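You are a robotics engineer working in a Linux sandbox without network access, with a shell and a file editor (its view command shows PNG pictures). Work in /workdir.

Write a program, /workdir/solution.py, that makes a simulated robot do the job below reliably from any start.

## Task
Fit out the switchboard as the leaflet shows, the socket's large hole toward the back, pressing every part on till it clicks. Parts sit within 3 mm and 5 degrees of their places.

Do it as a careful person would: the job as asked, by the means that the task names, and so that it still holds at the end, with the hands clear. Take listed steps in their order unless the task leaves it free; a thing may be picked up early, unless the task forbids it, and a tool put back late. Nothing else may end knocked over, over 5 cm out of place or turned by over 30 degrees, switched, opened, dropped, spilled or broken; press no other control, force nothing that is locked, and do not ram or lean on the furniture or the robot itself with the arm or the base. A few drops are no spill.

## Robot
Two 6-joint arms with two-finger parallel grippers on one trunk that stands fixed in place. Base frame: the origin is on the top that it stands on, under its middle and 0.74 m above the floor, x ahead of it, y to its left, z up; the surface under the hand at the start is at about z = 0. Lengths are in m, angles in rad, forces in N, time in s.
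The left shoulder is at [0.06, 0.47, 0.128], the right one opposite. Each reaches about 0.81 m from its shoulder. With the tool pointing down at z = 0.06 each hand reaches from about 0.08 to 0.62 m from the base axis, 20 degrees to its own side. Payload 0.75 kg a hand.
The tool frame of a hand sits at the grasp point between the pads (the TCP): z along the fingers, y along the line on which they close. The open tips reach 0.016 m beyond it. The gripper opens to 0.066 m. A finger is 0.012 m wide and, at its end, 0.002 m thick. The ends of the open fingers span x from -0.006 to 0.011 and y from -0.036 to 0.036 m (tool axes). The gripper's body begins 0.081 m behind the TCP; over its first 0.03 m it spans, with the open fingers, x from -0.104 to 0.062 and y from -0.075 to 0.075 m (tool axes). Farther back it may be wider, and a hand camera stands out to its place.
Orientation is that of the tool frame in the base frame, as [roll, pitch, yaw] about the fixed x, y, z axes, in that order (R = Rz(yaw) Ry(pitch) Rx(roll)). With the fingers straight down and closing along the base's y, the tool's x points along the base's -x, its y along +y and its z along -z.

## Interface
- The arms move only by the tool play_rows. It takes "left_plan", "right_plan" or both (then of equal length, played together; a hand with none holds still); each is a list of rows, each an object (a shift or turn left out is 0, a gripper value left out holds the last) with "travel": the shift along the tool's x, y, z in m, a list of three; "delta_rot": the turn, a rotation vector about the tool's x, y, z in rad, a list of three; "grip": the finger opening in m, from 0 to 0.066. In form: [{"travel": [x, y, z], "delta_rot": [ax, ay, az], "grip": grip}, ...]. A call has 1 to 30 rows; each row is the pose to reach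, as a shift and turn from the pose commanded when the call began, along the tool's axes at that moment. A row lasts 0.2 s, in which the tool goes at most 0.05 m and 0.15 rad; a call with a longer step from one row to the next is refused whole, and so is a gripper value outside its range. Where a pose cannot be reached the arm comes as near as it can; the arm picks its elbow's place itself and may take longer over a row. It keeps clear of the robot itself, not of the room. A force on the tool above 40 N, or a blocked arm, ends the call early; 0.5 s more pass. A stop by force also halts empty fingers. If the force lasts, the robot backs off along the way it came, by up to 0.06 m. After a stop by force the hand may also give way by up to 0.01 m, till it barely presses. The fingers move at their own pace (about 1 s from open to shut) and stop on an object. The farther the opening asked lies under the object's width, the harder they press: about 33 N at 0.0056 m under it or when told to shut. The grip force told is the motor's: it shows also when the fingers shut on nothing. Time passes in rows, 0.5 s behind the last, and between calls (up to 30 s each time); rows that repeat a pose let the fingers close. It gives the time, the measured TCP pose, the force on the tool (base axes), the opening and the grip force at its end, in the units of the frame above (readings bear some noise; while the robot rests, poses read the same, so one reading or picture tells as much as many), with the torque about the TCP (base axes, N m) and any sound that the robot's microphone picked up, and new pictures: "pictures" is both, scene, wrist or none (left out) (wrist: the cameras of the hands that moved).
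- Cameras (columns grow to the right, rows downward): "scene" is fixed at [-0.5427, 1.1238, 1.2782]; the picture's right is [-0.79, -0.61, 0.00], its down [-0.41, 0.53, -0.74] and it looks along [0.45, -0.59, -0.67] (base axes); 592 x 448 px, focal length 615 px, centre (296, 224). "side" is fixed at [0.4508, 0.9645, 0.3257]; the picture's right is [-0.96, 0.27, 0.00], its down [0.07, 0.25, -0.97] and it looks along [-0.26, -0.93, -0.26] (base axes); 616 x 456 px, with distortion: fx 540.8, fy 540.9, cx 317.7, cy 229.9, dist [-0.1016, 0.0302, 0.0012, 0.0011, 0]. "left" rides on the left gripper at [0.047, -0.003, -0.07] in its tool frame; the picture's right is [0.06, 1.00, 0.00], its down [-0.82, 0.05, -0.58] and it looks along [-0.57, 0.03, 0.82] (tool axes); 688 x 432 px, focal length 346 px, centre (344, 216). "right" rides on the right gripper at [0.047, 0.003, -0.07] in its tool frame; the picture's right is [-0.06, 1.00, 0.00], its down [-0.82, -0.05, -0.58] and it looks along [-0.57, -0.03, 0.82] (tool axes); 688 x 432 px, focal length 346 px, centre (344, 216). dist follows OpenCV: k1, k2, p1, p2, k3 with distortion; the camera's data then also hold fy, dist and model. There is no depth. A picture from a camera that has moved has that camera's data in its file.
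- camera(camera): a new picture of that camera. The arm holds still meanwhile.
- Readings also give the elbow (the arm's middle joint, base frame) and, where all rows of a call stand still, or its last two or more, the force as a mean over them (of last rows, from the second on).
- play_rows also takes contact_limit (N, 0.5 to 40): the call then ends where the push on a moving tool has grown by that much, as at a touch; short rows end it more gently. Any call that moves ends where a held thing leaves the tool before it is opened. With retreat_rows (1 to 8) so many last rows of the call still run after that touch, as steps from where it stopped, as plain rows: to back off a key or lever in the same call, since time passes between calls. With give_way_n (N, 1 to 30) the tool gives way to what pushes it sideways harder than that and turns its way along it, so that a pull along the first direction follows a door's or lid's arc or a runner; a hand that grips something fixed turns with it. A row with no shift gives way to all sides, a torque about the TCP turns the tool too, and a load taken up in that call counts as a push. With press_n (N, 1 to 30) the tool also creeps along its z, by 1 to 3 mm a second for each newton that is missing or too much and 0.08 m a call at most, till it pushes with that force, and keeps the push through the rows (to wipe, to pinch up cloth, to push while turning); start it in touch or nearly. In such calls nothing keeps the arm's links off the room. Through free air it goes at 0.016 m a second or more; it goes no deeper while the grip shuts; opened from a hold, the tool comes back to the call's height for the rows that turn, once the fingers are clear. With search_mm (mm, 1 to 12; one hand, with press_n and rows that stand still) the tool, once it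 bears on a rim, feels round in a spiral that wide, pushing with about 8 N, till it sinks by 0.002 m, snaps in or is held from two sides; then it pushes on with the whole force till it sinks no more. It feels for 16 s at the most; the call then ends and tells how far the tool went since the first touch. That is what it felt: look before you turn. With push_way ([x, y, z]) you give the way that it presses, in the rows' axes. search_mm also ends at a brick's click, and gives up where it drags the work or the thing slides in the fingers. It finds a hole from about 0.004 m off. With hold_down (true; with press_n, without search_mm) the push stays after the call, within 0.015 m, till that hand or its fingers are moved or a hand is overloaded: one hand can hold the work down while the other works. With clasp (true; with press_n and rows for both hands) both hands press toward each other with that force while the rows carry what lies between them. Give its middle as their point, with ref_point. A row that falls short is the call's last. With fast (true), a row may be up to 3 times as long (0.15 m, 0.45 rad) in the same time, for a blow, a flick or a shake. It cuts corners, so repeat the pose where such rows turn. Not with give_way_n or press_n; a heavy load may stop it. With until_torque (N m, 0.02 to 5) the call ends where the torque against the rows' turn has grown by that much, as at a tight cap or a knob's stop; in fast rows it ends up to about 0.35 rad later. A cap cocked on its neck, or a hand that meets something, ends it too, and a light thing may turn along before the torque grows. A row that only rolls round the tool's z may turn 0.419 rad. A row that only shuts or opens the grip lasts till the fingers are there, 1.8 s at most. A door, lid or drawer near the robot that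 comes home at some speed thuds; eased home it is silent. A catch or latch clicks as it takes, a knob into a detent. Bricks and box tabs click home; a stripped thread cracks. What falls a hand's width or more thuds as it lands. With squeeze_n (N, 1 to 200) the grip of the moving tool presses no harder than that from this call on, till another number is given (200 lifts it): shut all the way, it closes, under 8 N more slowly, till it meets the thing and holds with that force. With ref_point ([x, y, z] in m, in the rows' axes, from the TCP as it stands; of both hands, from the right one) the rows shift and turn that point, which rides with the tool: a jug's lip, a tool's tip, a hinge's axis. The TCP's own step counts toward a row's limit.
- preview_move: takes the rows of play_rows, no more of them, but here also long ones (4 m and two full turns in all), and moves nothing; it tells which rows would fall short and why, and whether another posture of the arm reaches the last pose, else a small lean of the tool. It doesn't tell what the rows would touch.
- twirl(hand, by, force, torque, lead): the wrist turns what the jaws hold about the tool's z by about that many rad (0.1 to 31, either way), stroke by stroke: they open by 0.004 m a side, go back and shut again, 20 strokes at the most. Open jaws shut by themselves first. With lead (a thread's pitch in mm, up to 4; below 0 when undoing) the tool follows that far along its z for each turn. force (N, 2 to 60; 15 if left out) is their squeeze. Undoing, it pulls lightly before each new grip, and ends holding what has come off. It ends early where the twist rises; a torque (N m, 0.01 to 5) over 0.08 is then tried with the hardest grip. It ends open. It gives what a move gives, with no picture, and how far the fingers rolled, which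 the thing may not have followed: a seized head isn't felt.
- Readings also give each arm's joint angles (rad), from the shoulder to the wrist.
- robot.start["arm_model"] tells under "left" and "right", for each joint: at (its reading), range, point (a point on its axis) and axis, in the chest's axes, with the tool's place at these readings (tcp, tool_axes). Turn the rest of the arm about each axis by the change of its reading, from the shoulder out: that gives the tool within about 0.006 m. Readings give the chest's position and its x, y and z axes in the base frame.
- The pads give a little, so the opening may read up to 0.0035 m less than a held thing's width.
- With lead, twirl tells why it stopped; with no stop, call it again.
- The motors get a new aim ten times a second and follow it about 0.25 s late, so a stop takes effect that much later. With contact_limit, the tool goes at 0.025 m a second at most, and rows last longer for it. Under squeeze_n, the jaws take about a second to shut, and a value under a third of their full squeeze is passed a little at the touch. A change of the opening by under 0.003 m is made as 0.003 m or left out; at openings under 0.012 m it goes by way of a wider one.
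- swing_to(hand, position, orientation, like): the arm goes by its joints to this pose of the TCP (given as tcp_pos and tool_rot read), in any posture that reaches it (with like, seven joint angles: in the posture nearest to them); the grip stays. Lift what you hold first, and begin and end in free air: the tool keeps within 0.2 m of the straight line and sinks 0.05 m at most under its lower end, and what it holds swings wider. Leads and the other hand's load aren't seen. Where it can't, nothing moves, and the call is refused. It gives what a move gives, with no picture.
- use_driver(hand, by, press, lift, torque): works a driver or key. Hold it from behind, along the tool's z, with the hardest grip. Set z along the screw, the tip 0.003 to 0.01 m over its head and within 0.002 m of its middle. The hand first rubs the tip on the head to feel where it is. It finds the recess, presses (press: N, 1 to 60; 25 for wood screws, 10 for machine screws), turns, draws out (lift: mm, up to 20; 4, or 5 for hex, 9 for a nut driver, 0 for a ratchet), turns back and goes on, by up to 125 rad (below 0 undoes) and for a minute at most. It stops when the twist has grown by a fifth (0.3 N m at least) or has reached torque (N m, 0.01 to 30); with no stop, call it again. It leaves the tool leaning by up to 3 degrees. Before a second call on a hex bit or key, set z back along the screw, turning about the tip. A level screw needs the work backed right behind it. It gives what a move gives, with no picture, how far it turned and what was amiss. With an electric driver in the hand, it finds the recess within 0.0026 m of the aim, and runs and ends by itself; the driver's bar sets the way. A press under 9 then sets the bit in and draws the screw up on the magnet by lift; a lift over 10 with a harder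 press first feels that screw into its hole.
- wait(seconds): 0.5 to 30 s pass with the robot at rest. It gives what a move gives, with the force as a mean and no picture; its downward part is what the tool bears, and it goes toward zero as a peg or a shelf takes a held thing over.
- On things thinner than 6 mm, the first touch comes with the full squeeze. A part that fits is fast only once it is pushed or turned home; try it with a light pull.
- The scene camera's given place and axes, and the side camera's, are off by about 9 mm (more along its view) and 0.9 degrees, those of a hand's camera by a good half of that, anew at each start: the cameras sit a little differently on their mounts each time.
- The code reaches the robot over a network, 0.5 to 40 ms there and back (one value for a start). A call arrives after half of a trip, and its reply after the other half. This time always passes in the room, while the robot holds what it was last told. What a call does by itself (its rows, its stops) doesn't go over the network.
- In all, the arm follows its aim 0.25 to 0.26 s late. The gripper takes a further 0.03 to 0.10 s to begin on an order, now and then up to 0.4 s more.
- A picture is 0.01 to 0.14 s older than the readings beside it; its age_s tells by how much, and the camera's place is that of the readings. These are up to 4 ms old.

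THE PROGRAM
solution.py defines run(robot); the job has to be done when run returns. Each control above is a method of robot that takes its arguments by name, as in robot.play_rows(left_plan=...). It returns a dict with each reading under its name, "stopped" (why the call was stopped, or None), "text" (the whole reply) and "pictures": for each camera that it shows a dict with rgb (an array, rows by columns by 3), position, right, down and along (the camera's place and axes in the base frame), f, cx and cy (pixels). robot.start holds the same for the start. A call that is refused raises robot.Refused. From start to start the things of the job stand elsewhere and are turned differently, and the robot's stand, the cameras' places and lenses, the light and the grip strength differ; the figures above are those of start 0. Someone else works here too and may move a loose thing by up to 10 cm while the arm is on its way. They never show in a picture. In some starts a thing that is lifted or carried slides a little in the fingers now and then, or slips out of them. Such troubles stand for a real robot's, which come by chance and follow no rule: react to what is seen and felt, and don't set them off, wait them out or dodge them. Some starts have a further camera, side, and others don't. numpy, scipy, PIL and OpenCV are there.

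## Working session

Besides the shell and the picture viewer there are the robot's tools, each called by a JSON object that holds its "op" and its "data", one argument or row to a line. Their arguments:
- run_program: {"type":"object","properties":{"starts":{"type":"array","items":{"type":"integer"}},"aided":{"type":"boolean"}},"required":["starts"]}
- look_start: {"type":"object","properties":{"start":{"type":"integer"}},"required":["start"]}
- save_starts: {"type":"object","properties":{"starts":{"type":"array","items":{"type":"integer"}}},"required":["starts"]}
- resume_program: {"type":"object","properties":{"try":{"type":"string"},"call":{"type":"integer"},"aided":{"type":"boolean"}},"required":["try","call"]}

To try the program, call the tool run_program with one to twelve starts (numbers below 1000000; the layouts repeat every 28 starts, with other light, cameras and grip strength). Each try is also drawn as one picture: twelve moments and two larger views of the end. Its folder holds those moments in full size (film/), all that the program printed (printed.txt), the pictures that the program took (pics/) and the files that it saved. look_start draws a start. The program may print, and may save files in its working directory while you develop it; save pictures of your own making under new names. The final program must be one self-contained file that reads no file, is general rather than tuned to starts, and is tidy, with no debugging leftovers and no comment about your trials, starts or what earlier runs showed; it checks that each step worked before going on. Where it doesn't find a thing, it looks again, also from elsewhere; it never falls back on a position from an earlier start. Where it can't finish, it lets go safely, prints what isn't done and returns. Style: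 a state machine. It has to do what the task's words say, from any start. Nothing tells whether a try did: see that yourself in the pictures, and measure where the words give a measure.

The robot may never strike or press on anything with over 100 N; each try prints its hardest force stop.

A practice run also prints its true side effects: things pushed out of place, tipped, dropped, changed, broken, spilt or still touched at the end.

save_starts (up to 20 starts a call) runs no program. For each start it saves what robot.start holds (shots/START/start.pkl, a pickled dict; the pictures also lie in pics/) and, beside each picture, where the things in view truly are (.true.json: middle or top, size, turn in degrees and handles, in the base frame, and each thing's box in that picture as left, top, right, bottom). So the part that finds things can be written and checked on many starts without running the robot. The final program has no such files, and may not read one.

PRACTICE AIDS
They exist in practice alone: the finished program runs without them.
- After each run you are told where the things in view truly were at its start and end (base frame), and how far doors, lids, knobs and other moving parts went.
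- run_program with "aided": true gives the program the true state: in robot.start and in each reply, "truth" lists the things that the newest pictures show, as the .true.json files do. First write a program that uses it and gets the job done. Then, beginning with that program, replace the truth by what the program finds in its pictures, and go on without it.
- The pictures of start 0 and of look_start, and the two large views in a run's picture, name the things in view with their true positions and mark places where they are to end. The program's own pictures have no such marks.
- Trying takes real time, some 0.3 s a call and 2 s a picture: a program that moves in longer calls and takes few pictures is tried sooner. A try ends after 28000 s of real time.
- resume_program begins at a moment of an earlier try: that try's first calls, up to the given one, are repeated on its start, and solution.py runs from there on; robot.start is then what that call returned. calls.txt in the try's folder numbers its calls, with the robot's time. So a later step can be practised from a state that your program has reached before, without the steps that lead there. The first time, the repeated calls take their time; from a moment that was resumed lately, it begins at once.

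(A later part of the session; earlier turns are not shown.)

```bash
cd /workdir/dev; cat src/80_job.py
```

```text
# ---------------------------------------------------------------- the job

class State(Enum):
    CALIBRATE = auto()   # learn the hand cameras' mounts and the joints' errors; find the box
    SURVEY = auto()      # find the leaflet and the loose parts
    SEARCH = auto()      # look for one that has been moved or has fallen
    SEARCH_BOX = auto()  # and on the box, if it may have fallen there
    CHOOSE = auto()      # take up the leaflet's next step, with a part for it
    INSPECT = auto()     # look at that part from near by and plan the grip
    PICK = auto()        # grip it and lift it
    CARRY = auto()       # see how it sits in the fingers and decide where it goes
    SET_DOWN = auto()    # put it on the table for a better grip
    ALIGN = auto()       # hold it over its seat and see where the box is
    INSERT = auto()      # lower it till it has entered
    PRESS = auto()       # push till it clicks, and let go
    TAMP = auto()        # if it is in but hasn't clicked: push on it with the fingertips
    VERIFY = auto()      # see that it sits
    RECOVER = auto()     # after trouble: put down what is held and get clear
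    FINISH = auto()      # take the hands away and report


# Heights of a part over its seat: where it meets what takes it, where it seems to have entered, where it surely has.
ENTRY = {'knob': (8.4, 5.5, 3), 'carrier': (8, 7.2, 6.5), 'frame': (10, 6.8, 3)}
MODULE_ENTRY = (15, 12, 6.5)
BESIDE_ANOTHER = (1, 2, 3, 4, 6, 7, 8, 9)   # the steps whose module has a neighbour on its left
LOOK_ALIKES = ({'switch', 'bell'}, {'base', 'neon'})   # when they lie with the face turned away
MAX_PUSH = 31         # N
MAX_SETBACKS = 24     # for one step


class Fitter:
    """The state machine: each state is a method that gives the next state, or raises Trouble."""

    def __init__(self, robot):
        self.robot = robot
        self.arms = [Arm(robot, name) for name in ('left', 'right')]
        self.bench = Bench([arm.shoulder for arm in self.arms])
        self.random = np.random.default_rng(0)
        self.arm = self.arms[0]     # the one at work
        self.calibrated = False
        self.step = 0
        self.setbacks = self.surveys = self.pecks = self.tamps = 0
        self.shunned = []           # grips that have failed
        self.part = self.planner = self.grasp = self.goal = None
        self.trail = None           # where a part was last before it went missing
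        self.hold = None            # the held part's pose in the tool frame
        self.width = 0.0            # and the opening at which the fingers stopped on it
        self.may_seat = True        # out of the present grip
        self.tamping = None         # the tool's pose with the fingertips on the seated part

    def run(self, state=State.CALIBRATE):
        while state:
            checkpoint(self, state)  # dev
            try:
                state = getattr(self, state.name.lower())()
            except (Trouble, self.robot.Refused) as trouble:
                print(f'step {self.step + 1}: {trouble}')
                log('TROUBLE', trouble)  # dev
                self.setbacks += 1
                if self.part and state in (State.INSPECT, State.PICK):
                    self.part.failures += 1
                state = State.RECOVER
            if state and self.setbacks > MAX_SETBACKS:
                state = State.FINISH

    # ------------------------------------------------------------ moving about

    def body(self):
        """The points of the hand at work and of what it holds."""
        points = hand_points(round(self.arm.opening))
        if self.hold is None:
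            return points
        corners = SHAPES[self.part.kind].corners
        load = carry(self.hold, lattice(corners.min(0), corners.max(0), 20))
        return np.vstack([points, np.c_[load, np.full(len(load), 4)]])

    def travel(self, goal, grip=None):
        """Takes the hand to a pose, drawing it in and up on the way as far as needed to keep clear."""
        arm, obstacles, points = self.arm, self.bench.obstacles(), self.body()
        start, end = arm.q, arm.joints(goal)
        wanted = min(20, *(obstacles.clearance(arm.tool_at(q), points) - 2 for q in (start, end)))
        best, least = None, min(0, wanted) - 1e-3
        for first, second in sorted(itertools.product((0, 0.2, 0.5, 1), repeat=2), key=sum):
            stops = [start, arm.drawn_in(start, first), arm.drawn_in(end, second), end]
            path = [q for a, b in zip(stops, stops[1:]) if (a != b).any() for q in arm.route(a, b)] or [end]
            if min(map(arm.room, path)) > min(0, arm.room(start), arm.room(end)) - 0.03:
                clear = min(obstacles.clearance(arm.tool_at(q), points) for q in path)
                if clear > least:
                    best, least = path, clear
                if clear >= wanted:
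                    break
        if best is None:
            raise Trouble(f'the {arm.name} hand finds no clear way')
        arm.follow(best, grip)

    def park(self):
        arm = self.arm
        self.travel(pose(arm.shoulder + (280, -40 * arm.side, 110), down(0)), None if self.hold is not None else WIDE)

    def use(self, arm):
        if arm is not self.arm:
            self.park()
            self.arm = arm

    def look_at(self, point, distance, yaw, pitch=10 * DEG):
        """A view of a point; after setbacks, from a little elsewhere each time."""
        arm, obstacles, points = self.arm, self.bench.obstacles(), self.body()
        change = self.random.normal(size=2) * np.clip(self.setbacks - 2, 0, 3) * (8 * DEG, 3 * DEG)
        for T in arm.viewpoints(point, distance, yaw + change[0], pitch + change[1]):
            if obstacles.clearance(T, points) > 12:
                self.travel(T, None if self.hold is not None else WIDE)
                return self.view()
        raise Trouble(f'the {arm.name} camera cannot be brought there')

    def view(self):
        view = self.arm.view()
        if self.hold is None and self.calibrated:
            self.bench.map_ground(view)
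        return view

    def nearest_arm(self, point):
        return min(self.arms, key=lambda arm: apart(arm.shoulder, point))

    # ------------------------------------------------------------ getting to know the scene

    def calibrate(self):
        bench, sightings = self.bench, []
        for arm in self.arms:
            self.arm = arm
            arm.reset_aim()
            self.park()
            pictures = [arm.picture()]
            self.travel(pose((260, 250 * arm.side, 240), down(-20 * DEG * arm.side, 15 * DEG)))
            pictures.append(arm.picture())
            arm.cast = colour_cast(pictures)
            arm.mount, met = find_mount(pictures, [arm.opening], arm.mount, arm.cast)
            log('   mount', arm.mount[:3, 3], met)  # dev
            self.park()
        for number, arm in enumerate(self.arms):
            self.use(arm)
            for distance, yaw, pitch in ((280, 0, 10), (260, 60, 20), (220, 30, 35), (200, 0, 0), (180, -90, 0), (200, -150, 10)):
                box = find_box(self.look_at(bench.box[:3, 3], distance, yaw * DEG * arm.side, pitch * DEG),
                               bench.level_box, bench.board)
                if box is not None:
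                    bench.box = box
                    sightings.append((number, arm.q, inv(arm.tool) @ box))
                log('   box', None if box is None else box[:3, 3])  # dev
            if sum(k == number for k, _, _ in sightings) < 4:
                raise Trouble(f'the {arm.name} camera does not find the box')
        errors, worst = find_joint_errors([arm.shoulder for arm in self.arms], sightings)
        log('   errors', errors * 1e3, worst)  # dev
        if worst > 3:
            raise Trouble('the views of the box do not agree')
        for arm, found in zip(self.arms, errors):
            arm.errors = found
        bench.box = self.arm.tool_at(sightings[-1][1]) @ sightings[-1][2]
        self.calibrated = True
        return State.SURVEY

    def survey(self):
        """Each further survey starts afresh and looks from other places."""
        bench, views = self.bench, []
        for arm in sorted(self.arms, key=lambda arm: arm is not self.arm):
            self.use(arm)
            for x, y in ((130, 110), (260, 190), (390, 130), (390, 390), (270, 410), (170, 310)):
                shift = self.random.uniform(-1, 1, 3) * (self.surveys > 0)
                point = np.array([x, y * arm.side, 0]) + shift * (35, 35, 0)
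                views.append(self.look_at(point, 260, arm.bearing(point) * 0.5 + shift[2] * 50 * DEG, 18 * DEG))
        bench.find_sheet()
        bench.loose = []
        bench.take_stock([bench.masked(view) for view in views])
        log('   loose', *['%s(%d,%d t%d %.2f)' % (p.kind, *p.middle[:2], tilt(p.T) / DEG, p.share) for p in bench.loose])  # dev
        self.surveys += 1
        return State.SEARCH_BOX if bench.lacks(LEAFLET[self.step][0]) else State.CHOOSE

    def search(self):
        """Looks from three sides round the place where a part was last."""
        bench, point = self.bench, self.trail * (1, 1, 0)
        self.trail = None
        self.use(self.nearest_arm(point))
        views = [self.look_at(point, 240, self.arm.bearing(point) + yaw * DEG, 15 * DEG) for yaw in (0, 100, -100)]
        known, kind = bench.loose, LEAFLET[self.step][0]
        bench.take_stock([bench.masked(view) for view in views], point, 170)
        log('   loose', *['%s(%d,%d t%d %.2f)' % (p.kind, *p.middle[:2], tilt(p.T) / DEG, p.share) for p in bench.loose])  # dev
        found = any(part.kind == kind and not any(same_thing(part, other) for other in known) for part in bench.loose)
        return State.SEARCH_BOX if kind in bench.fallen and not found else State.CHOOSE

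    def search_box(self):
        bench, kind, fits = self.bench, LEAFLET[self.step][0], []
        for yaw in (0, 60, -60):
            middle = bench.level_box[:3, 3]
            view = self.look_at(middle, 200, self.arm.bearing(middle) + yaw * DEG)
            if not self.check_box(view):
                view = self.refind_box()
            points = carry(bench.level_box, lattice((-70, -45, 0), (70, 45, 0), 50))
            fits += [(merit, part) for merit, part in find_strays(bench.box_as_ground(view), kind, points)
                     if part.met > 0.6 and bench.on_box(part.middle) and not bench.is_mounted(part)]
            log('   strays', *['(%d,%d,%d t%d %.2f %.2f %d)' % (*p.middle, tilt(p.T) / DEG, p.share, p.met, m) for m, p in sorted(fits, key=lambda f: -f[0])[:4]], fits and truth(max(fits, key=lambda f: f[0])[1]))  # dev
        if fits:
            bench.loose.append(max(fits, key=lambda fit: fit[0])[1])
        return State.CHOOSE

    def may_be_next(self, part):
        kinds = {part.kind, LEAFLET[self.step][0]}
        return len(kinds) == 1 or kinds in LOOK_ALIKES and tilt(part.T) > 45 * DEG

    def choose(self):
        """Of like parts the left one goes to the left seat, so that each hand works on its own side."""
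        bench = self.bench
        if not bench.missing:
            return State.FINISH
        self.step = len(bench.done)
        kind = LEAFLET[self.step][0]
        seats = sorted((step for step in range(self.step, len(LEAFLET)) if LEAFLET[step][0] == kind),
                       key=lambda step: tuple(LEAFLET[step][1][:2, 3]))
        parts = [part for part in bench.loose if part.kind == kind and part.failures < 4]
        if parts:
            best = sorted(parts, key=lambda part: -part.share - part.met)[:len(seats)]
            own = sorted(best, key=lambda part: -part.middle[1])[min(seats.index(self.step), len(best) - 1)]
            self.part = min(parts, key=lambda part: (part.failures // 2, not bench.on_box(part.middle), part is not own))
            return State.INSPECT
        surplus = [part for part in bench.loose if part.failures < 4
                   and sum(other.kind == part.kind for other in bench.loose) > bench.missing.count(part.kind)]
        for part in sorted(surplus, key=lambda part: (not self.may_be_next(part), -part.score)):
            if self.may_be_next(part) or not part.met:
                self.part = part
                return State.INSPECT
        print(f'step {self.step + 1}: no {kind} is in sight')
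        if self.setbacks >= 4:
            bench.fallen.add(kind)
        self.setbacks += 4
        return State.SURVEY

    def look_closely(self, seen):
        """Gives what a near view shows where this part was seen; None if there is nothing."""
        bench, point = self.bench, seen.middle
        self.use(self.nearest_arm(point))
        view = self.look_at(point, 200 if seen.kind == 'frame' else 160, self.arm.bearing(point))
        bench.loose.remove(seen)
        if bench.on_box(point):
            floor = raised(point[None], BOX_HEIGHT)[0]
            part = examine(bench.box_as_ground(view), floor, ways_to_lie([seen.kind], [seen.kind]), seen.kind)
        else:
            ways = [way for way in bench.ways if (way[0] == 'frame') == (seen.kind == 'frame')]
            part = examine(bench.masked(view), raised(point[None], 3)[0], ways, seen.kind)
        if part is None or part.met < 0.65 - 0.01 * self.setbacks or bench.is_mounted(part):
            log('   nothing', part and (part.kind, part.met))  # dev
            return None
        part.failures = seen.failures
        log('   close', part.kind, part.middle, 'tilt %.0f share %.2f met %.2f' % (tilt(part.T) / DEG, part.share, part.met), truth(part))  # dev
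        view.cover_shape(SHAPES[part.kind], part.T)
        bench.take_stock([bench.masked(view)], part.middle, 100)
        bench.loose = [other for other in bench.loose if not same_thing(part, other)] + [part]
        return part

    def square_up(self, part):
        """The regulator's face is nearly square: which way its body lies shows only from the side."""
        poses, votes = (part.T, spun(part.T, np.pi / 2)), 0
        for yaw in (-45, 45, 0):
            side = np.round((self.arm.bearing(part.middle) + yaw * DEG - heading(part.T)) / (np.pi / 2)) * np.pi / 2
            view = self.look_at(part.middle, 150, heading(part.T) + side + (yaw == 0) * np.pi / 4, -25 * DEG)
            same, other = (max(fit[0] for fit in edge_fits(SHAPES[part.kind], T, [view], (2, 2, 2, 0.3, 0.3, 2), 8))
                           for T in poses)
            votes += other - same
            log('   square', '%.3f %.3f' % (same, other), 'view %.0f' % (np.arccos(unit(view.camera[:3, 3] - part.middle)[2]) / DEG), 'heading %.0f' % (heading(part.T) / DEG), truth(part))  # dev
            if abs(votes) > 0.12:
                break
        part.T = poses[int(votes > 0)]

    def inspect(self):
        seen = self.part
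        self.part = self.look_closely(seen)
        if self.part is None:
            self.trail = seen.middle if self.may_be_next(seen) else None
            raise Trouble(f'the {seen.kind} is not where it was seen')
        if not self.may_be_next(self.part):
            raise Trouble(f'from near by, that is the {self.part.kind}')
        if self.part.kind == 'regulator':
            self.square_up(self.part)
        self.planner = Planner(self.bench, self.arms, self.part, self.step, self.shunned)
        arm, self.grasp = self.planner.first_grip()
        self.use(arm)
        return State.PICK

    # ------------------------------------------------------------ handling a part

    def opening_at(self, tool, width):
        """The opening that leaves the fingers the most room between the part and its neighbours."""
        obstacles = self.bench.obstacles(but=self.part)
        return max((min(width + spare, WIDE) for spare in (14, 11, 8, 6)), key=lambda opening: min(
            obstacles.clearance(moved(tool, Z * 3), hand_points(opening)), (opening - width) / 2, 5,
            *(60 * self.arm.room_at(self.arm.above(tool, height), opening) for height in (0, 25))))

    def pick(self):
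        arm, part, grasp, shape = self.arm, self.part, self.grasp, SHAPES[self.part.kind]
        self.shunned.append((arm.name, part.T @ grasp.T))
        tool = part.T @ grasp.T
        cramped = min(arm.room_at(arm.above(tool, height), WIDE) for height in (25, 45)) < 0.08
        if cramped:
            arm.grip(grasp.width + 6)
        self.travel(arm.above(tool, 45), None if cramped else WIDE)
        level = tilt(part.T) < 1.5 * DEG
        T, met = fit_edges(shape, part.T, [self.view()], (3, 3, 2, *[0.5 if level else 3] * 2, 0.1 if part.kind == 'knob' else 3))
        log('   second look', gap(part.T, T) * UNITS, '%.2f' % met)  # dev
        if met < max(0.6 - 0.02 * self.setbacks, 0.4):
            raise Trouble(f'the {part.kind} does not lie as it seemed to')
        part.T, tool = T, T @ grasp.T
        opening = self.opening_at(tool, grasp.width)
        arm.go(arm.above(tool, 25), grip=opening)
        arm.go(arm.above(tool, 16), within=2.5, pace=6)
        arm.go(tool, within=1.8, pace=6)
        log('   at grasp', gap(tool, arm.tool) * UNITS, opening)  # dev
        if abs(gap(tool, arm.tool)[2]) > 4:
            raise Trouble(f'the fingers do not get down beside the {part.kind}')
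        self.hold = clamped(inv(arm.tool) @ T, grasp)
        arm.grip(0)
        self.width = arm.opening
        log('   width', self.width, grasp.width)  # dev
        if not -5 < arm.opening - grasp.width < 2:
            self.hold = None
            arm.grip(opening)
            raise Trouble(f'the fingers did not close on the {part.kind} as they should')
        self.bench.loose.remove(part)
        arm.rise(50, pace=10)
        self.shunned.pop()
        self.may_seat = True
        return State.CARRY

    def check_grip(self):
        if self.arm.opening < self.width - 5:
            raise Trouble(f'the {self.part.kind} has left the fingers')

    def check_hold(self, doubt=1.5):
        """Sees again how the part sits in the fingers. Gives the view."""
        self.check_grip()
        view, tool = self.view(), self.arm.tool
        view.screens = [(self.bench.board, self.bench.box)]
        T, met = find_held(view, SHAPES[self.part.kind], tool @ self.hold, tool[:3, :3], doubt)
        view.screens = []
        log('   hold', gap(self.hold, inv(tool) @ T) * UNITS, '%.2f' % met, truth(Sighting(self.part.kind, T, 0, 0)))  # dev
        if met < 0.5 or askew(gap(tool @ self.hold, T), tool[:3, :3]):
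            self.may_seat = False
        self.hold = clamped(inv(tool) @ T, self.grasp) if self.may_seat else inv(tool) @ T
        return view

    def carry(self):
        part, view = self.part, self.check_hold(4)
        if self.may_seat and self.hold[2, 2] < -0.8:
            part.kind, turned = recognise(view, part.kind, self.arm.tool @ self.hold)
            self.may_seat = part.kind == LEAFLET[self.step][0] and not turned
            if not self.may_seat: log('   RECOGNISED', part.kind, turned)  # dev
        T = inv(self.hold)
        grasp = Grasp(T, self.grasp.width, 0, seating_cost(part.kind, T))
        self.goal, is_seat = self.planner.destination(self.arm, grasp, self.may_seat)
        return State.ALIGN if is_seat else State.SET_DOWN

    def set_down(self):
        arm = self.arm
        self.setbacks += 1
        self.travel(moved(self.goal @ inv(self.hold), Z * 45))
        self.check_hold()
        tool = self.goal @ inv(self.hold)
        arm.go(moved(tool, Z * 8))
        arm.go(moved(tool, -Z * 2), pace=3)
        self.check_grip()
        self.part.T, self.part.met, self.part.failures = arm.tool @ self.hold, 0.0, 0
        log('   put down', gap(self.goal, self.part.T) * UNITS, arm.force)  # dev
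        self.bench.loose.append(self.part)
        arm.relax()
        self.let_go()
        return State.INSPECT

    def let_go(self):
        arm = self.arm
        self.hold = None
        arm.grip(self.width + 11)
        arm.go(moved(arm.tool, Z * 20), pace=7)
        arm.rise(30)

    # ------------------------------------------------------------ seating it

    @property
    def entry(self):
        return ENTRY.get(self.part.kind, MODULE_ENTRY)

    @property
    def seat(self):
        """The part's seat, turned the way that was chosen."""
        seat = pose(carry(self.bench.box, LEAFLET[self.step][1][:3, 3]), self.bench.level_box[:3, :3])
        return min((spun(seat, angle) for angle in turns_alike(self.part.kind)),
                   key=lambda T: np.linalg.norm(gap(T, self.goal)[3:]))

    def over_seat(self, height, aside=(0, 0), lean=0.0):
        """The tool's pose with the part that high over its seat; a lean tips it to the right about its foot."""
        axes = self.bench.level_box[:3, :3]
        shift = axes @ (aside[0] + self.entry[0] * lean, aside[1], height)
        return moved(self.seat, shift, axes[:, 1] * lean) @ inv(self.hold)

    @property
    def offset(self):
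        """The held part's place, counted from its seat in the box's axes."""
        return gap(self.seat, self.arm.tool @ self.hold)[:3] @ self.bench.level_box[:3, :3]

    def check_box(self, view):
        """Refines the box's pose; tells whether the view shows it about where it was."""
        bench = self.bench
        if self.hold is not None:
            view.cover_shape(SHAPES[self.part.kind], self.arm.tool @ self.hold)
        box, met = fit_edges(bench.board, bench.level_box, [view], (3, 3, 1, 0.4, 0.4, 1.5))
        log('   box', gap(bench.level_box, box) * UNITS, '%.2f' % met)  # dev
        if met > 0.6:
            bench.box = box
        return met > 0.6

    def refind_box(self):
        """Looks for the box from higher up; gives the view that shows it."""
        bench = self.bench
        self.setbacks += 1
        self.arm.rise(50)
        for distance, yaw in ((260, 0), (300, 60), (300, -60)):
            point = bench.level_box[:3, 3]
            view = self.look_at(point, distance, self.arm.bearing(point) + yaw * DEG)
            if self.hold is not None:
                view.cover_shape(SHAPES[self.part.kind], self.arm.tool @ self.hold)
            box = find_box(view, bench.level_box, bench.board)
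            if box is not None:
                bench.box = box
                if self.hold is not None:
                    self.planner = Planner(bench, self.arms, self.part, self.step, self.shunned)
                return view
        raise Trouble('the box is not in sight')

    def sight_seat(self):
        """Looks at the held part and the box; tells whether the seating can go on."""
        if not self.check_box(self.check_hold()):
            self.refind_box()
            return False
        return self.may_seat and np.isfinite(seating_cost(self.part.kind, inv(self.hold), 6 * DEG))

    def align(self):
        self.travel(self.over_seat(self.entry[0] + 35))
        self.pecks = self.tamps = 0
        self.arm.clicked = False
        return State.INSERT if self.sight_seat() else State.CARRY

    def insert(self):
        """One try, each a little farther aside; the joints stick, so that no two end alike."""
        arm, (meets, entered, _) = self.arm, self.entry
        lean = 2 * DEG * (self.step in BESIDE_ANOTHER)
        self.pecks += 1
        if self.pecks > 9:
            raise Trouble(f'the {self.part.kind} does not enter')
        arm.go(self.over_seat(meets + 14, lean=lean), pace=8)
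        if not self.sight_seat():
            arm.rise(20)
            return State.CARRY
        aside = self.random.normal(size=2) * 0.15 * min(self.pecks - 1, 5)
        arm.go(self.over_seat(meets + 9, aside, lean), pace=3)
        arm.go(self.over_seat(meets + 4, aside, lean), pace=3)
        before = gap(self.seat, arm.tool @ self.hold) * UNITS  # dev
        arm.go(self.over_seat(meets - 5, aside, lean), pace=2)
        log('   peck', aside, self.offset, 'from', before, arm.force)  # dev
        if self.offset[2] < entered and (not lean or self.edge_past(lean)):
            return State.PRESS
        arm.go(moved(arm.tool, Z * 8), pace=4)
        return State.INSERT

    def edge_past(self, lean):
        """The faceplates lie so close that one has to lean away from its neighbour to get down beside it."""
        arm = self.arm
        for more in range(3):
            way = (0.4 + 0.6 * more, 0), lean * (1 + 0.6 * more)
            if more:
                arm.go(self.over_seat(12, *way), pace=3)
            arm.go(self.over_seat(4, *way), pace=2)
            log('   edge', more, self.offset, arm.force)  # dev
            if self.offset[2] < 7:
                arm.go(self.over_seat(3), pace=2)
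                return True
        return False

    def push_home(self, home):
        """Pushes the tool down toward a pose, harder whenever it doesn't get on, till the part clicks.
        A part that stays high is not forced."""
        arm, force = self.arm, 0
        while not arm.clicked and force < MAX_PUSH and arm.force[2] < MAX_PUSH:
            height = arm.tool[2, 3] - home[2, 3]
            if force > 8 and height > self.entry[2]:
                break
            arm.bear_down(pose((*arm.tool[:2, 3], home[2, 3] + max(height - 4, 0)), home[:3, :3]), force)
            log('   push', force, gap(home, arm.tool) * UNITS, arm.force)  # dev
            if arm.tool[2, 3] - home[2, 3] > height - 1.5:
                force += 4
        arm.relax()

    def press(self):
        arm = self.arm
        with suppress(Trouble):   # a stop by force: the look that follows tells what to do
            self.push_home(self.over_seat(0))
        if not arm.clicked:
            self.check_box(self.check_hold())
            log('   unclicked', gap(self.seat, arm.tool @ self.hold) * UNITS)  # dev
            if self.offset[2] > self.entry[2] or tilt(arm.tool @ self.hold) > 8 * DEG:
                arm.go(moved(arm.tool, Z * 12), pace=3)
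                return State.INSERT
        top = face_piece(self.part.kind)[1][2]
        self.tamping = moved(self.over_seat(0), Z * (top - carry(inv(self.hold), Z * TIP)[2]))
        self.let_go()
        return State.VERIFY if arm.clicked else State.TAMP

    def tamp(self):
        arm = self.arm
        self.tamps += 1
        arm.go(moved(self.tamping, Z * 18), grip=self.width - 5)
        arm.go(moved(self.tamping, Z * 10), within=1.5, pace=3)
        arm.go(moved(self.tamping, Z * 2), pace=2)
        self.push_home(self.tamping)
        arm.rise(50)
        return State.VERIFY

    def verify(self):
        bench, kind = self.bench, self.part.kind
        self.arm.grip(WIDE)
        view, others = self.view(), bench.board
        bench.done.append(self.step)
        if not self.check_box(view):
            view = self.refind_box()
        view.screens = [(others, bench.box)]
        T, met = fit_edges(SHAPES[kind], self.seat, [view], (1, 1, 3, 1, 1, 1))
        log('   seated', gap(self.seat, T) * UNITS, '%.2f' % met, truth(Sighting(kind, self.seat, 0, 0)))  # dev
        if met < 0.4 or not self.arm.clicked and self.tamps < 3:
            bench.done.pop()
            if met < 0.4:
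                self.trail = self.seat[:3, 3]
                bench.fallen.add(kind)
                raise Trouble(f'the {kind} is not in its seat')
            return State.TAMP
        if not self.arm.clicked:
            print(f'step {self.step + 1}: the {kind} is in its seat, but was not heard to click')
        self.part, self.setbacks, self.shunned = None, 0, []
        return State.CHOOSE

    # ------------------------------------------------------------ trouble, and the end

    def recover(self):
        arm, place = self.arm, self.arm.tool[:3, 3]
        arm.rise(50, pace=8)
        arm.reset_aim()
        if not self.calibrated:
            return State.CALIBRATE
        if self.hold is not None:
            if arm.opening > self.width - 5:
                self.may_seat = False
                return State.CARRY
            self.hold, self.trail = None, place
            self.bench.fallen.add(self.part.kind)
            log('   LOST at', place)  # dev
        return State.CHOOSE if self.trail is None else State.SEARCH

    def put_away(self):
        if self.hold is not None and self.arm.opening > self.width - 5:
            self.may_seat = False
            self.carry()
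            self.set_down()

    def finish(self):
        for action in (lambda: self.arm.rise(50), self.arm.reset_aim, self.put_away, self.park):
            try:
                action()
            except (Trouble, self.robot.Refused) as trouble:
                print(f'at the end: {trouble}')
        missing = self.bench.missing
        print('not done: ' + ', '.join(missing) if missing else 'the switchboard is fitted out')


def run(robot):
    Fitter(robot).run()
```

```bash
cd /workdir/dev; cat src/10_geom.py src/20_shape.py src/25_parts.py
```

```text
"""Fits out the switchboard: ten modules, the knob, the fuse carrier and two frames.

Everything is found in the hand cameras by matching simple 3-D models to the pictures.
Lengths are in mm, angles in rad, poses are 4 x 4 matrices.
"""
import itertools
import math
from contextlib import suppress
from dataclasses import dataclass
from enum import Enum, auto
from functools import cache, cached_property

import cv2
import numpy as np
from scipy import ndimage
from scipy.optimize import least_squares
from scipy.spatial.transform import Rotation

DEG = np.pi / 180
X, Y, Z = np.eye(3)


# ---------------------------------------------------------------- geometry

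def rot(vector):
    return cv2.Rodrigues(np.asarray(vector, float))[0]


def rotvec(matrix):
    return Rotation.from_matrix(matrix).as_rotvec()


def unit(v):
    return v / (np.linalg.norm(v, axis=-1, keepdims=True) + 1e-12)


def pose(position=(0, 0, 0), axes=None):
    T = np.eye(4)
    T[:3, 3] = position
    if axes is not None:
        T[:3, :3] = axes
    return T


def turn(vector):
    return pose(axes=rot(vector))


def inv(T):
    return pose(-T[:3, :3].T @ T[:3, 3], T[:3, :3].T)


def carry(T, points):
    return points @ T[:3, :3].T + T[:3, 3]


def moved(T, shift=(0, 0, 0), spin=(0, 0, 0)):
    """T shifted, and turned about its own origin, both in the axes it is given in."""
    return pose(T[:3, 3] + shift, rot(spin) @ T[:3, :3])


def gap(A, B):
    """The shift and turn that take pose A to pose B."""
    return np.r_[B[:3, 3] - A[:3, 3], rotvec(B[:3, :3] @ A[:3, :3].T)]


def tilt(T):
    return np.arccos(np.clip(T[2, 2], -1, 1))


def heading(T):
    return np.arctan2(T[1, 0] - T[0, 1], T[0, 0] + T[1, 1])


def apart(a, b):
    """The distance between two points, seen from above."""
    return np.hypot(a[0] - b[0], a[1] - b[1])


def lattice(low, high, pitch):
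    steps = [np.linspace(a, b, int(np.ceil(abs(b - a) / pitch)) + 1) for a, b in zip(low, high)]
    return np.stack(np.meshgrid(*steps), -1).reshape(-1, len(steps))


def rect(width, length, x=0.0, y=0.0):
    return np.array([[-1, -1], [1, -1], [1, 1], [-1, 1]]) * (width / 2, length / 2) + (x, y)


def disc(diameter, x=0.0, y=0.0, corners=20):
    a = np.arange(corners) * 2 * np.pi / corners
    return np.c_[np.cos(a), np.sin(a)] * diameter / 2 + (x, y)


def raised(points, *heights):
    return np.vstack([np.c_[points[:, :2], np.full(len(points), z)] for z in heights])


# ---------------------------------------------------------------- models

# Colours as (log red/green, log blue/green, log green): mean, and spread.
COLOURS = {
    'table': ((-0.165, -0.13, 4.85), (0.035, 0.04, 0.33)),
    'board': ((-0.165, 0.27, 4.45), (0.05, 0.06, 0.30)),
    'white': ((0.02, -0.05, 5.25), (0.04, 0.045, 0.28)),
    'ivory': ((0.035, -0.13, 5.25), (0.04, 0.05, 0.28)),
    'grey': ((0.0, 0.0, 4.95), (0.035, 0.035, 0.22)),
    'steel': ((0.0, 0.0, 4.85), (0.04, 0.05, 0.38)),
    'chrome': ((0.0, 0.02, 5.1), (0.05, 0.06, 0.45)),
    'black': ((-0.02, 0.02, 3.70), (0.055, 0.085, 0.40)),
    'dark': ((-0.02, 0.02, 3.50), (0.06, 0.09, 0.35)),
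    'red': ((0.88, -0.07, 4.20), (0.22, 0.08, 0.35)),
    'orange': ((0.50, -0.70, 4.75), (0.12, 0.24, 0.30)),
    'gold': ((0.16, -0.45, 4.80), (0.045, 0.12, 0.42)),
    'yellow': ((0.15, -1.10, 5.05), (0.05, 0.24, 0.28)),
    'green': ((-0.68, -0.44, 4.85), (0.19, 0.10, 0.32)),
    'wood': ((0.19, -0.13, 4.30), (0.08, 0.08, 0.28)),
}
PALETTE = list(COLOURS)


class Shape:
    """A thing made of convex blocks and flat marks, stacked along its z axis."""

    def __init__(self):
        self.pieces = []   # corners, colour, whether it is a flat mark
        self.solids = []   # face normals, face offsets
        self.lines = []    # two ends, the two faces' normals, bevel, colour, whether flat

    def block(self, outline, low, high, colour, bevel=0.0, edged=True):
        sides = self._normals(outline)
        self.pieces.append((raised(outline, low, high), PALETTE.index(colour), False))
        self.solids.append((np.vstack([sides, Z, -Z]), np.r_[(sides[:, :2] * outline).sum(1), high, -low]))
        return self.walls(outline, low, high, colour, bevel) if edged else self

    def walls(self, outline, low, high, colour, bevel=0.0):
        """The edges of a block, or of a hole if the outline runs clockwise."""
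        sides = self._normals(outline)
        before = np.roll(sides, 1, 0)
        mitre = (sides + before) / (1 + (sides * before).sum(1, keepdims=True))
        core = outline - bevel * mitre[:, :2]
        lower, upper = raised(core, low + bevel), raised(core, high - bevel)
        for i in range(len(core)):
            self.lines += [(upper[i - 1], upper[i], Z, before[i], bevel, colour, False),
                           (lower[i - 1], lower[i], -Z, before[i], bevel, colour, False),
                           (lower[i], upper[i], before[i], sides[i], bevel, colour, False)]
        return self

    def mark(self, outline, z, colour):
        corners = raised(outline, z + 0.01)
        self.pieces.append((corners, PALETTE.index(colour), True))
        for a, b, side in zip(corners, np.roll(corners, -1, 0), self._normals(outline)):
            self.lines.append((a, b, Z, side, 0.0, colour, True))
        return self

    def add(self, other, shift):
        self.pieces += [(corners + shift, *rest) for corners, *rest in other.pieces]
        self.solids += [(normals, offsets + normals @ shift) for normals, offsets in other.solids]
        self.lines += [(a + shift, b + shift, *rest) for a, b, *rest in other.lines]

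    @staticmethod
    def _normals(outline):
        d = np.roll(outline, -1, 0) - outline
        return unit(np.c_[d[:, 1], -d[:, 0], np.zeros(len(d))])

    @cached_property
    def edges(self):
        *geometry, colours, flat = zip(*self.lines)
        return [np.array(column) for column in (*geometry, [PALETTE.index(c) for c in colours], flat)]

    @cached_property
    def corners(self):
        return np.vstack([corners for corners, _, _ in self.pieces])

    @cached_property
    def middle(self):
        return (self.corners.min(0) + self.corners.max(0)) / 2

    @cached_property
    def size(self):
        return np.ptp(self.corners, axis=0)

    @cached_property
    def bounds(self):
        """The lowest and highest corner of each block."""
        return [(corners.min(0), corners.max(0)) for corners, _, flat in self.pieces if not flat]

    def hides(self, points, eye):
        """Which points cannot be seen from the eye (both in the shape's frame)."""
        hidden = np.zeros(len(points), bool)
        for normals, offsets in self.solids:
            pace = (eye - points) @ normals.T
            reach = (offsets - 0.2 - points @ normals.T) / np.where(abs(pace) < 1e-9, 1e-9, pace)
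            enter = np.where(pace < 0, reach, 0).max(1)
            hidden |= np.where(pace >= 0, reach, 1).min(1) > np.maximum(enter, 0)
        return hidden


PITCH = 22.5        # from one pocket to the next
ROW = 37.9          # from the middle of the box to the middle of a row
BOX_HEIGHT = 38.0


def module(colour, cells=1):
    """A body for the pocket below z = 0, and a faceplate above it."""
    return (Shape().block(rect(18.5 + PITCH * (cells - 1), 37.3), -15, 2, 'black')
            .block(rect(22.1 * cells, 45), 0, 10, colour, 0.9))


def frame():
    shape = Shape().walls(rect(165, 58), 0, 9, 'gold', 0.4).walls(rect(135.6, 46.2)[::-1], 0, 9, 'gold')
    for side in (-1, 1):
        shape.block(rect(165, 5.9, 0, side * 26.05), 0, 9, 'gold', edged=False)
        shape.block(rect(14.7, 58, side * 75.15, 0), 0, 9, 'gold', edged=False)
    return shape


def regulator():
    shape = module('grey', 2).block(disc(5.4, corners=12), 8, 19.4, 'gold')
    for dot in disc(36, corners=8):
        shape.mark(disc(2.8, *dot, 6), 10, 'white')
    return shape


SHAPES = {
    'main': module('red').block(rect(16, 34), 8, 12.6, 'red', edged=False),
    'switch': module('white').block(rect(16, 34), 8, 12.6, 'white', edged=False),
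    'bell': module('white').block(disc(17.7), 8, 14.2, 'green', 1),
    'neon': module('black').block(rect(14, 26.4), 8, 13, 'orange', 1),
    'base': module('black').mark(rect(11.7, 29.7), 10, 'dark'),
    'regulator': regulator(),
    'socket': (module('ivory', 2).mark(disc(7.3, 0, 11.2, 12), 10, 'black')
               .mark(disc(5.3, 9.3, -10.5, 12), 10, 'black').mark(disc(5.3, -9.3, -10.5, 12), 10, 'black')),
    'knob': Shape().block(disc(28), 0, 14.7, 'black', 0.55).mark(disc(20.5), 15.4, 'chrome'),
    'carrier': (Shape().block(rect(10.4, 28), -8, 2, 'gold').block(rect(16, 34), 0, 14, 'white', 1.6)
                .mark(rect(4, 20), 14.2, 'red')),
    'frame': frame(),
}

# The leaflet's steps: what goes where in the box's frame (x to the right, y to the back, z = 0 on its top).
LEAFLET = [(kind, pose((cells * PITCH, row * ROW, z))) for kind, cells, row, z in (
    ('main', -2.5, 1, 0), ('base', -1.5, 1, 0), ('neon', -0.5, 1, 0), ('switch', 0.5, 1, 0), ('regulator', 2, 1, 0),
    ('socket', -2, -1, 0), ('switch', -0.5, -1, 0), ('switch', 0.5, -1, 0), ('switch', 1.5, -1, 0), ('bell', 2.5, -1, 0),
    ('knob', 2, 1, 11), ('carrier', -1.5, 1, 10), ('frame', 0, 1, 0), ('frame', 0, -1, 0))]


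@cache
def board(done):
    """The box with the parts of these steps on it."""
    shape = Shape().block(rect(199.4, 155.5), -BOX_HEIGHT, -21, 'wood', 2.5).block(rect(175, 138.8), -21, 0, 'steel')
    shape.mark(rect(99.8, 11.8), 0.3, 'yellow')
    for step, (kind, seat) in enumerate(LEAFLET):
        if step in done:
            shape.add(SHAPES[kind], seat[:3, 3])
        elif step < 10:
            shape.mark(rect(SHAPES[kind].size[0] - 2.9 + 0.4 * (SHAPES[kind].size[0] > 30), 38.1, *seat[:2, 3]), 0, 'black')
    return shape
```

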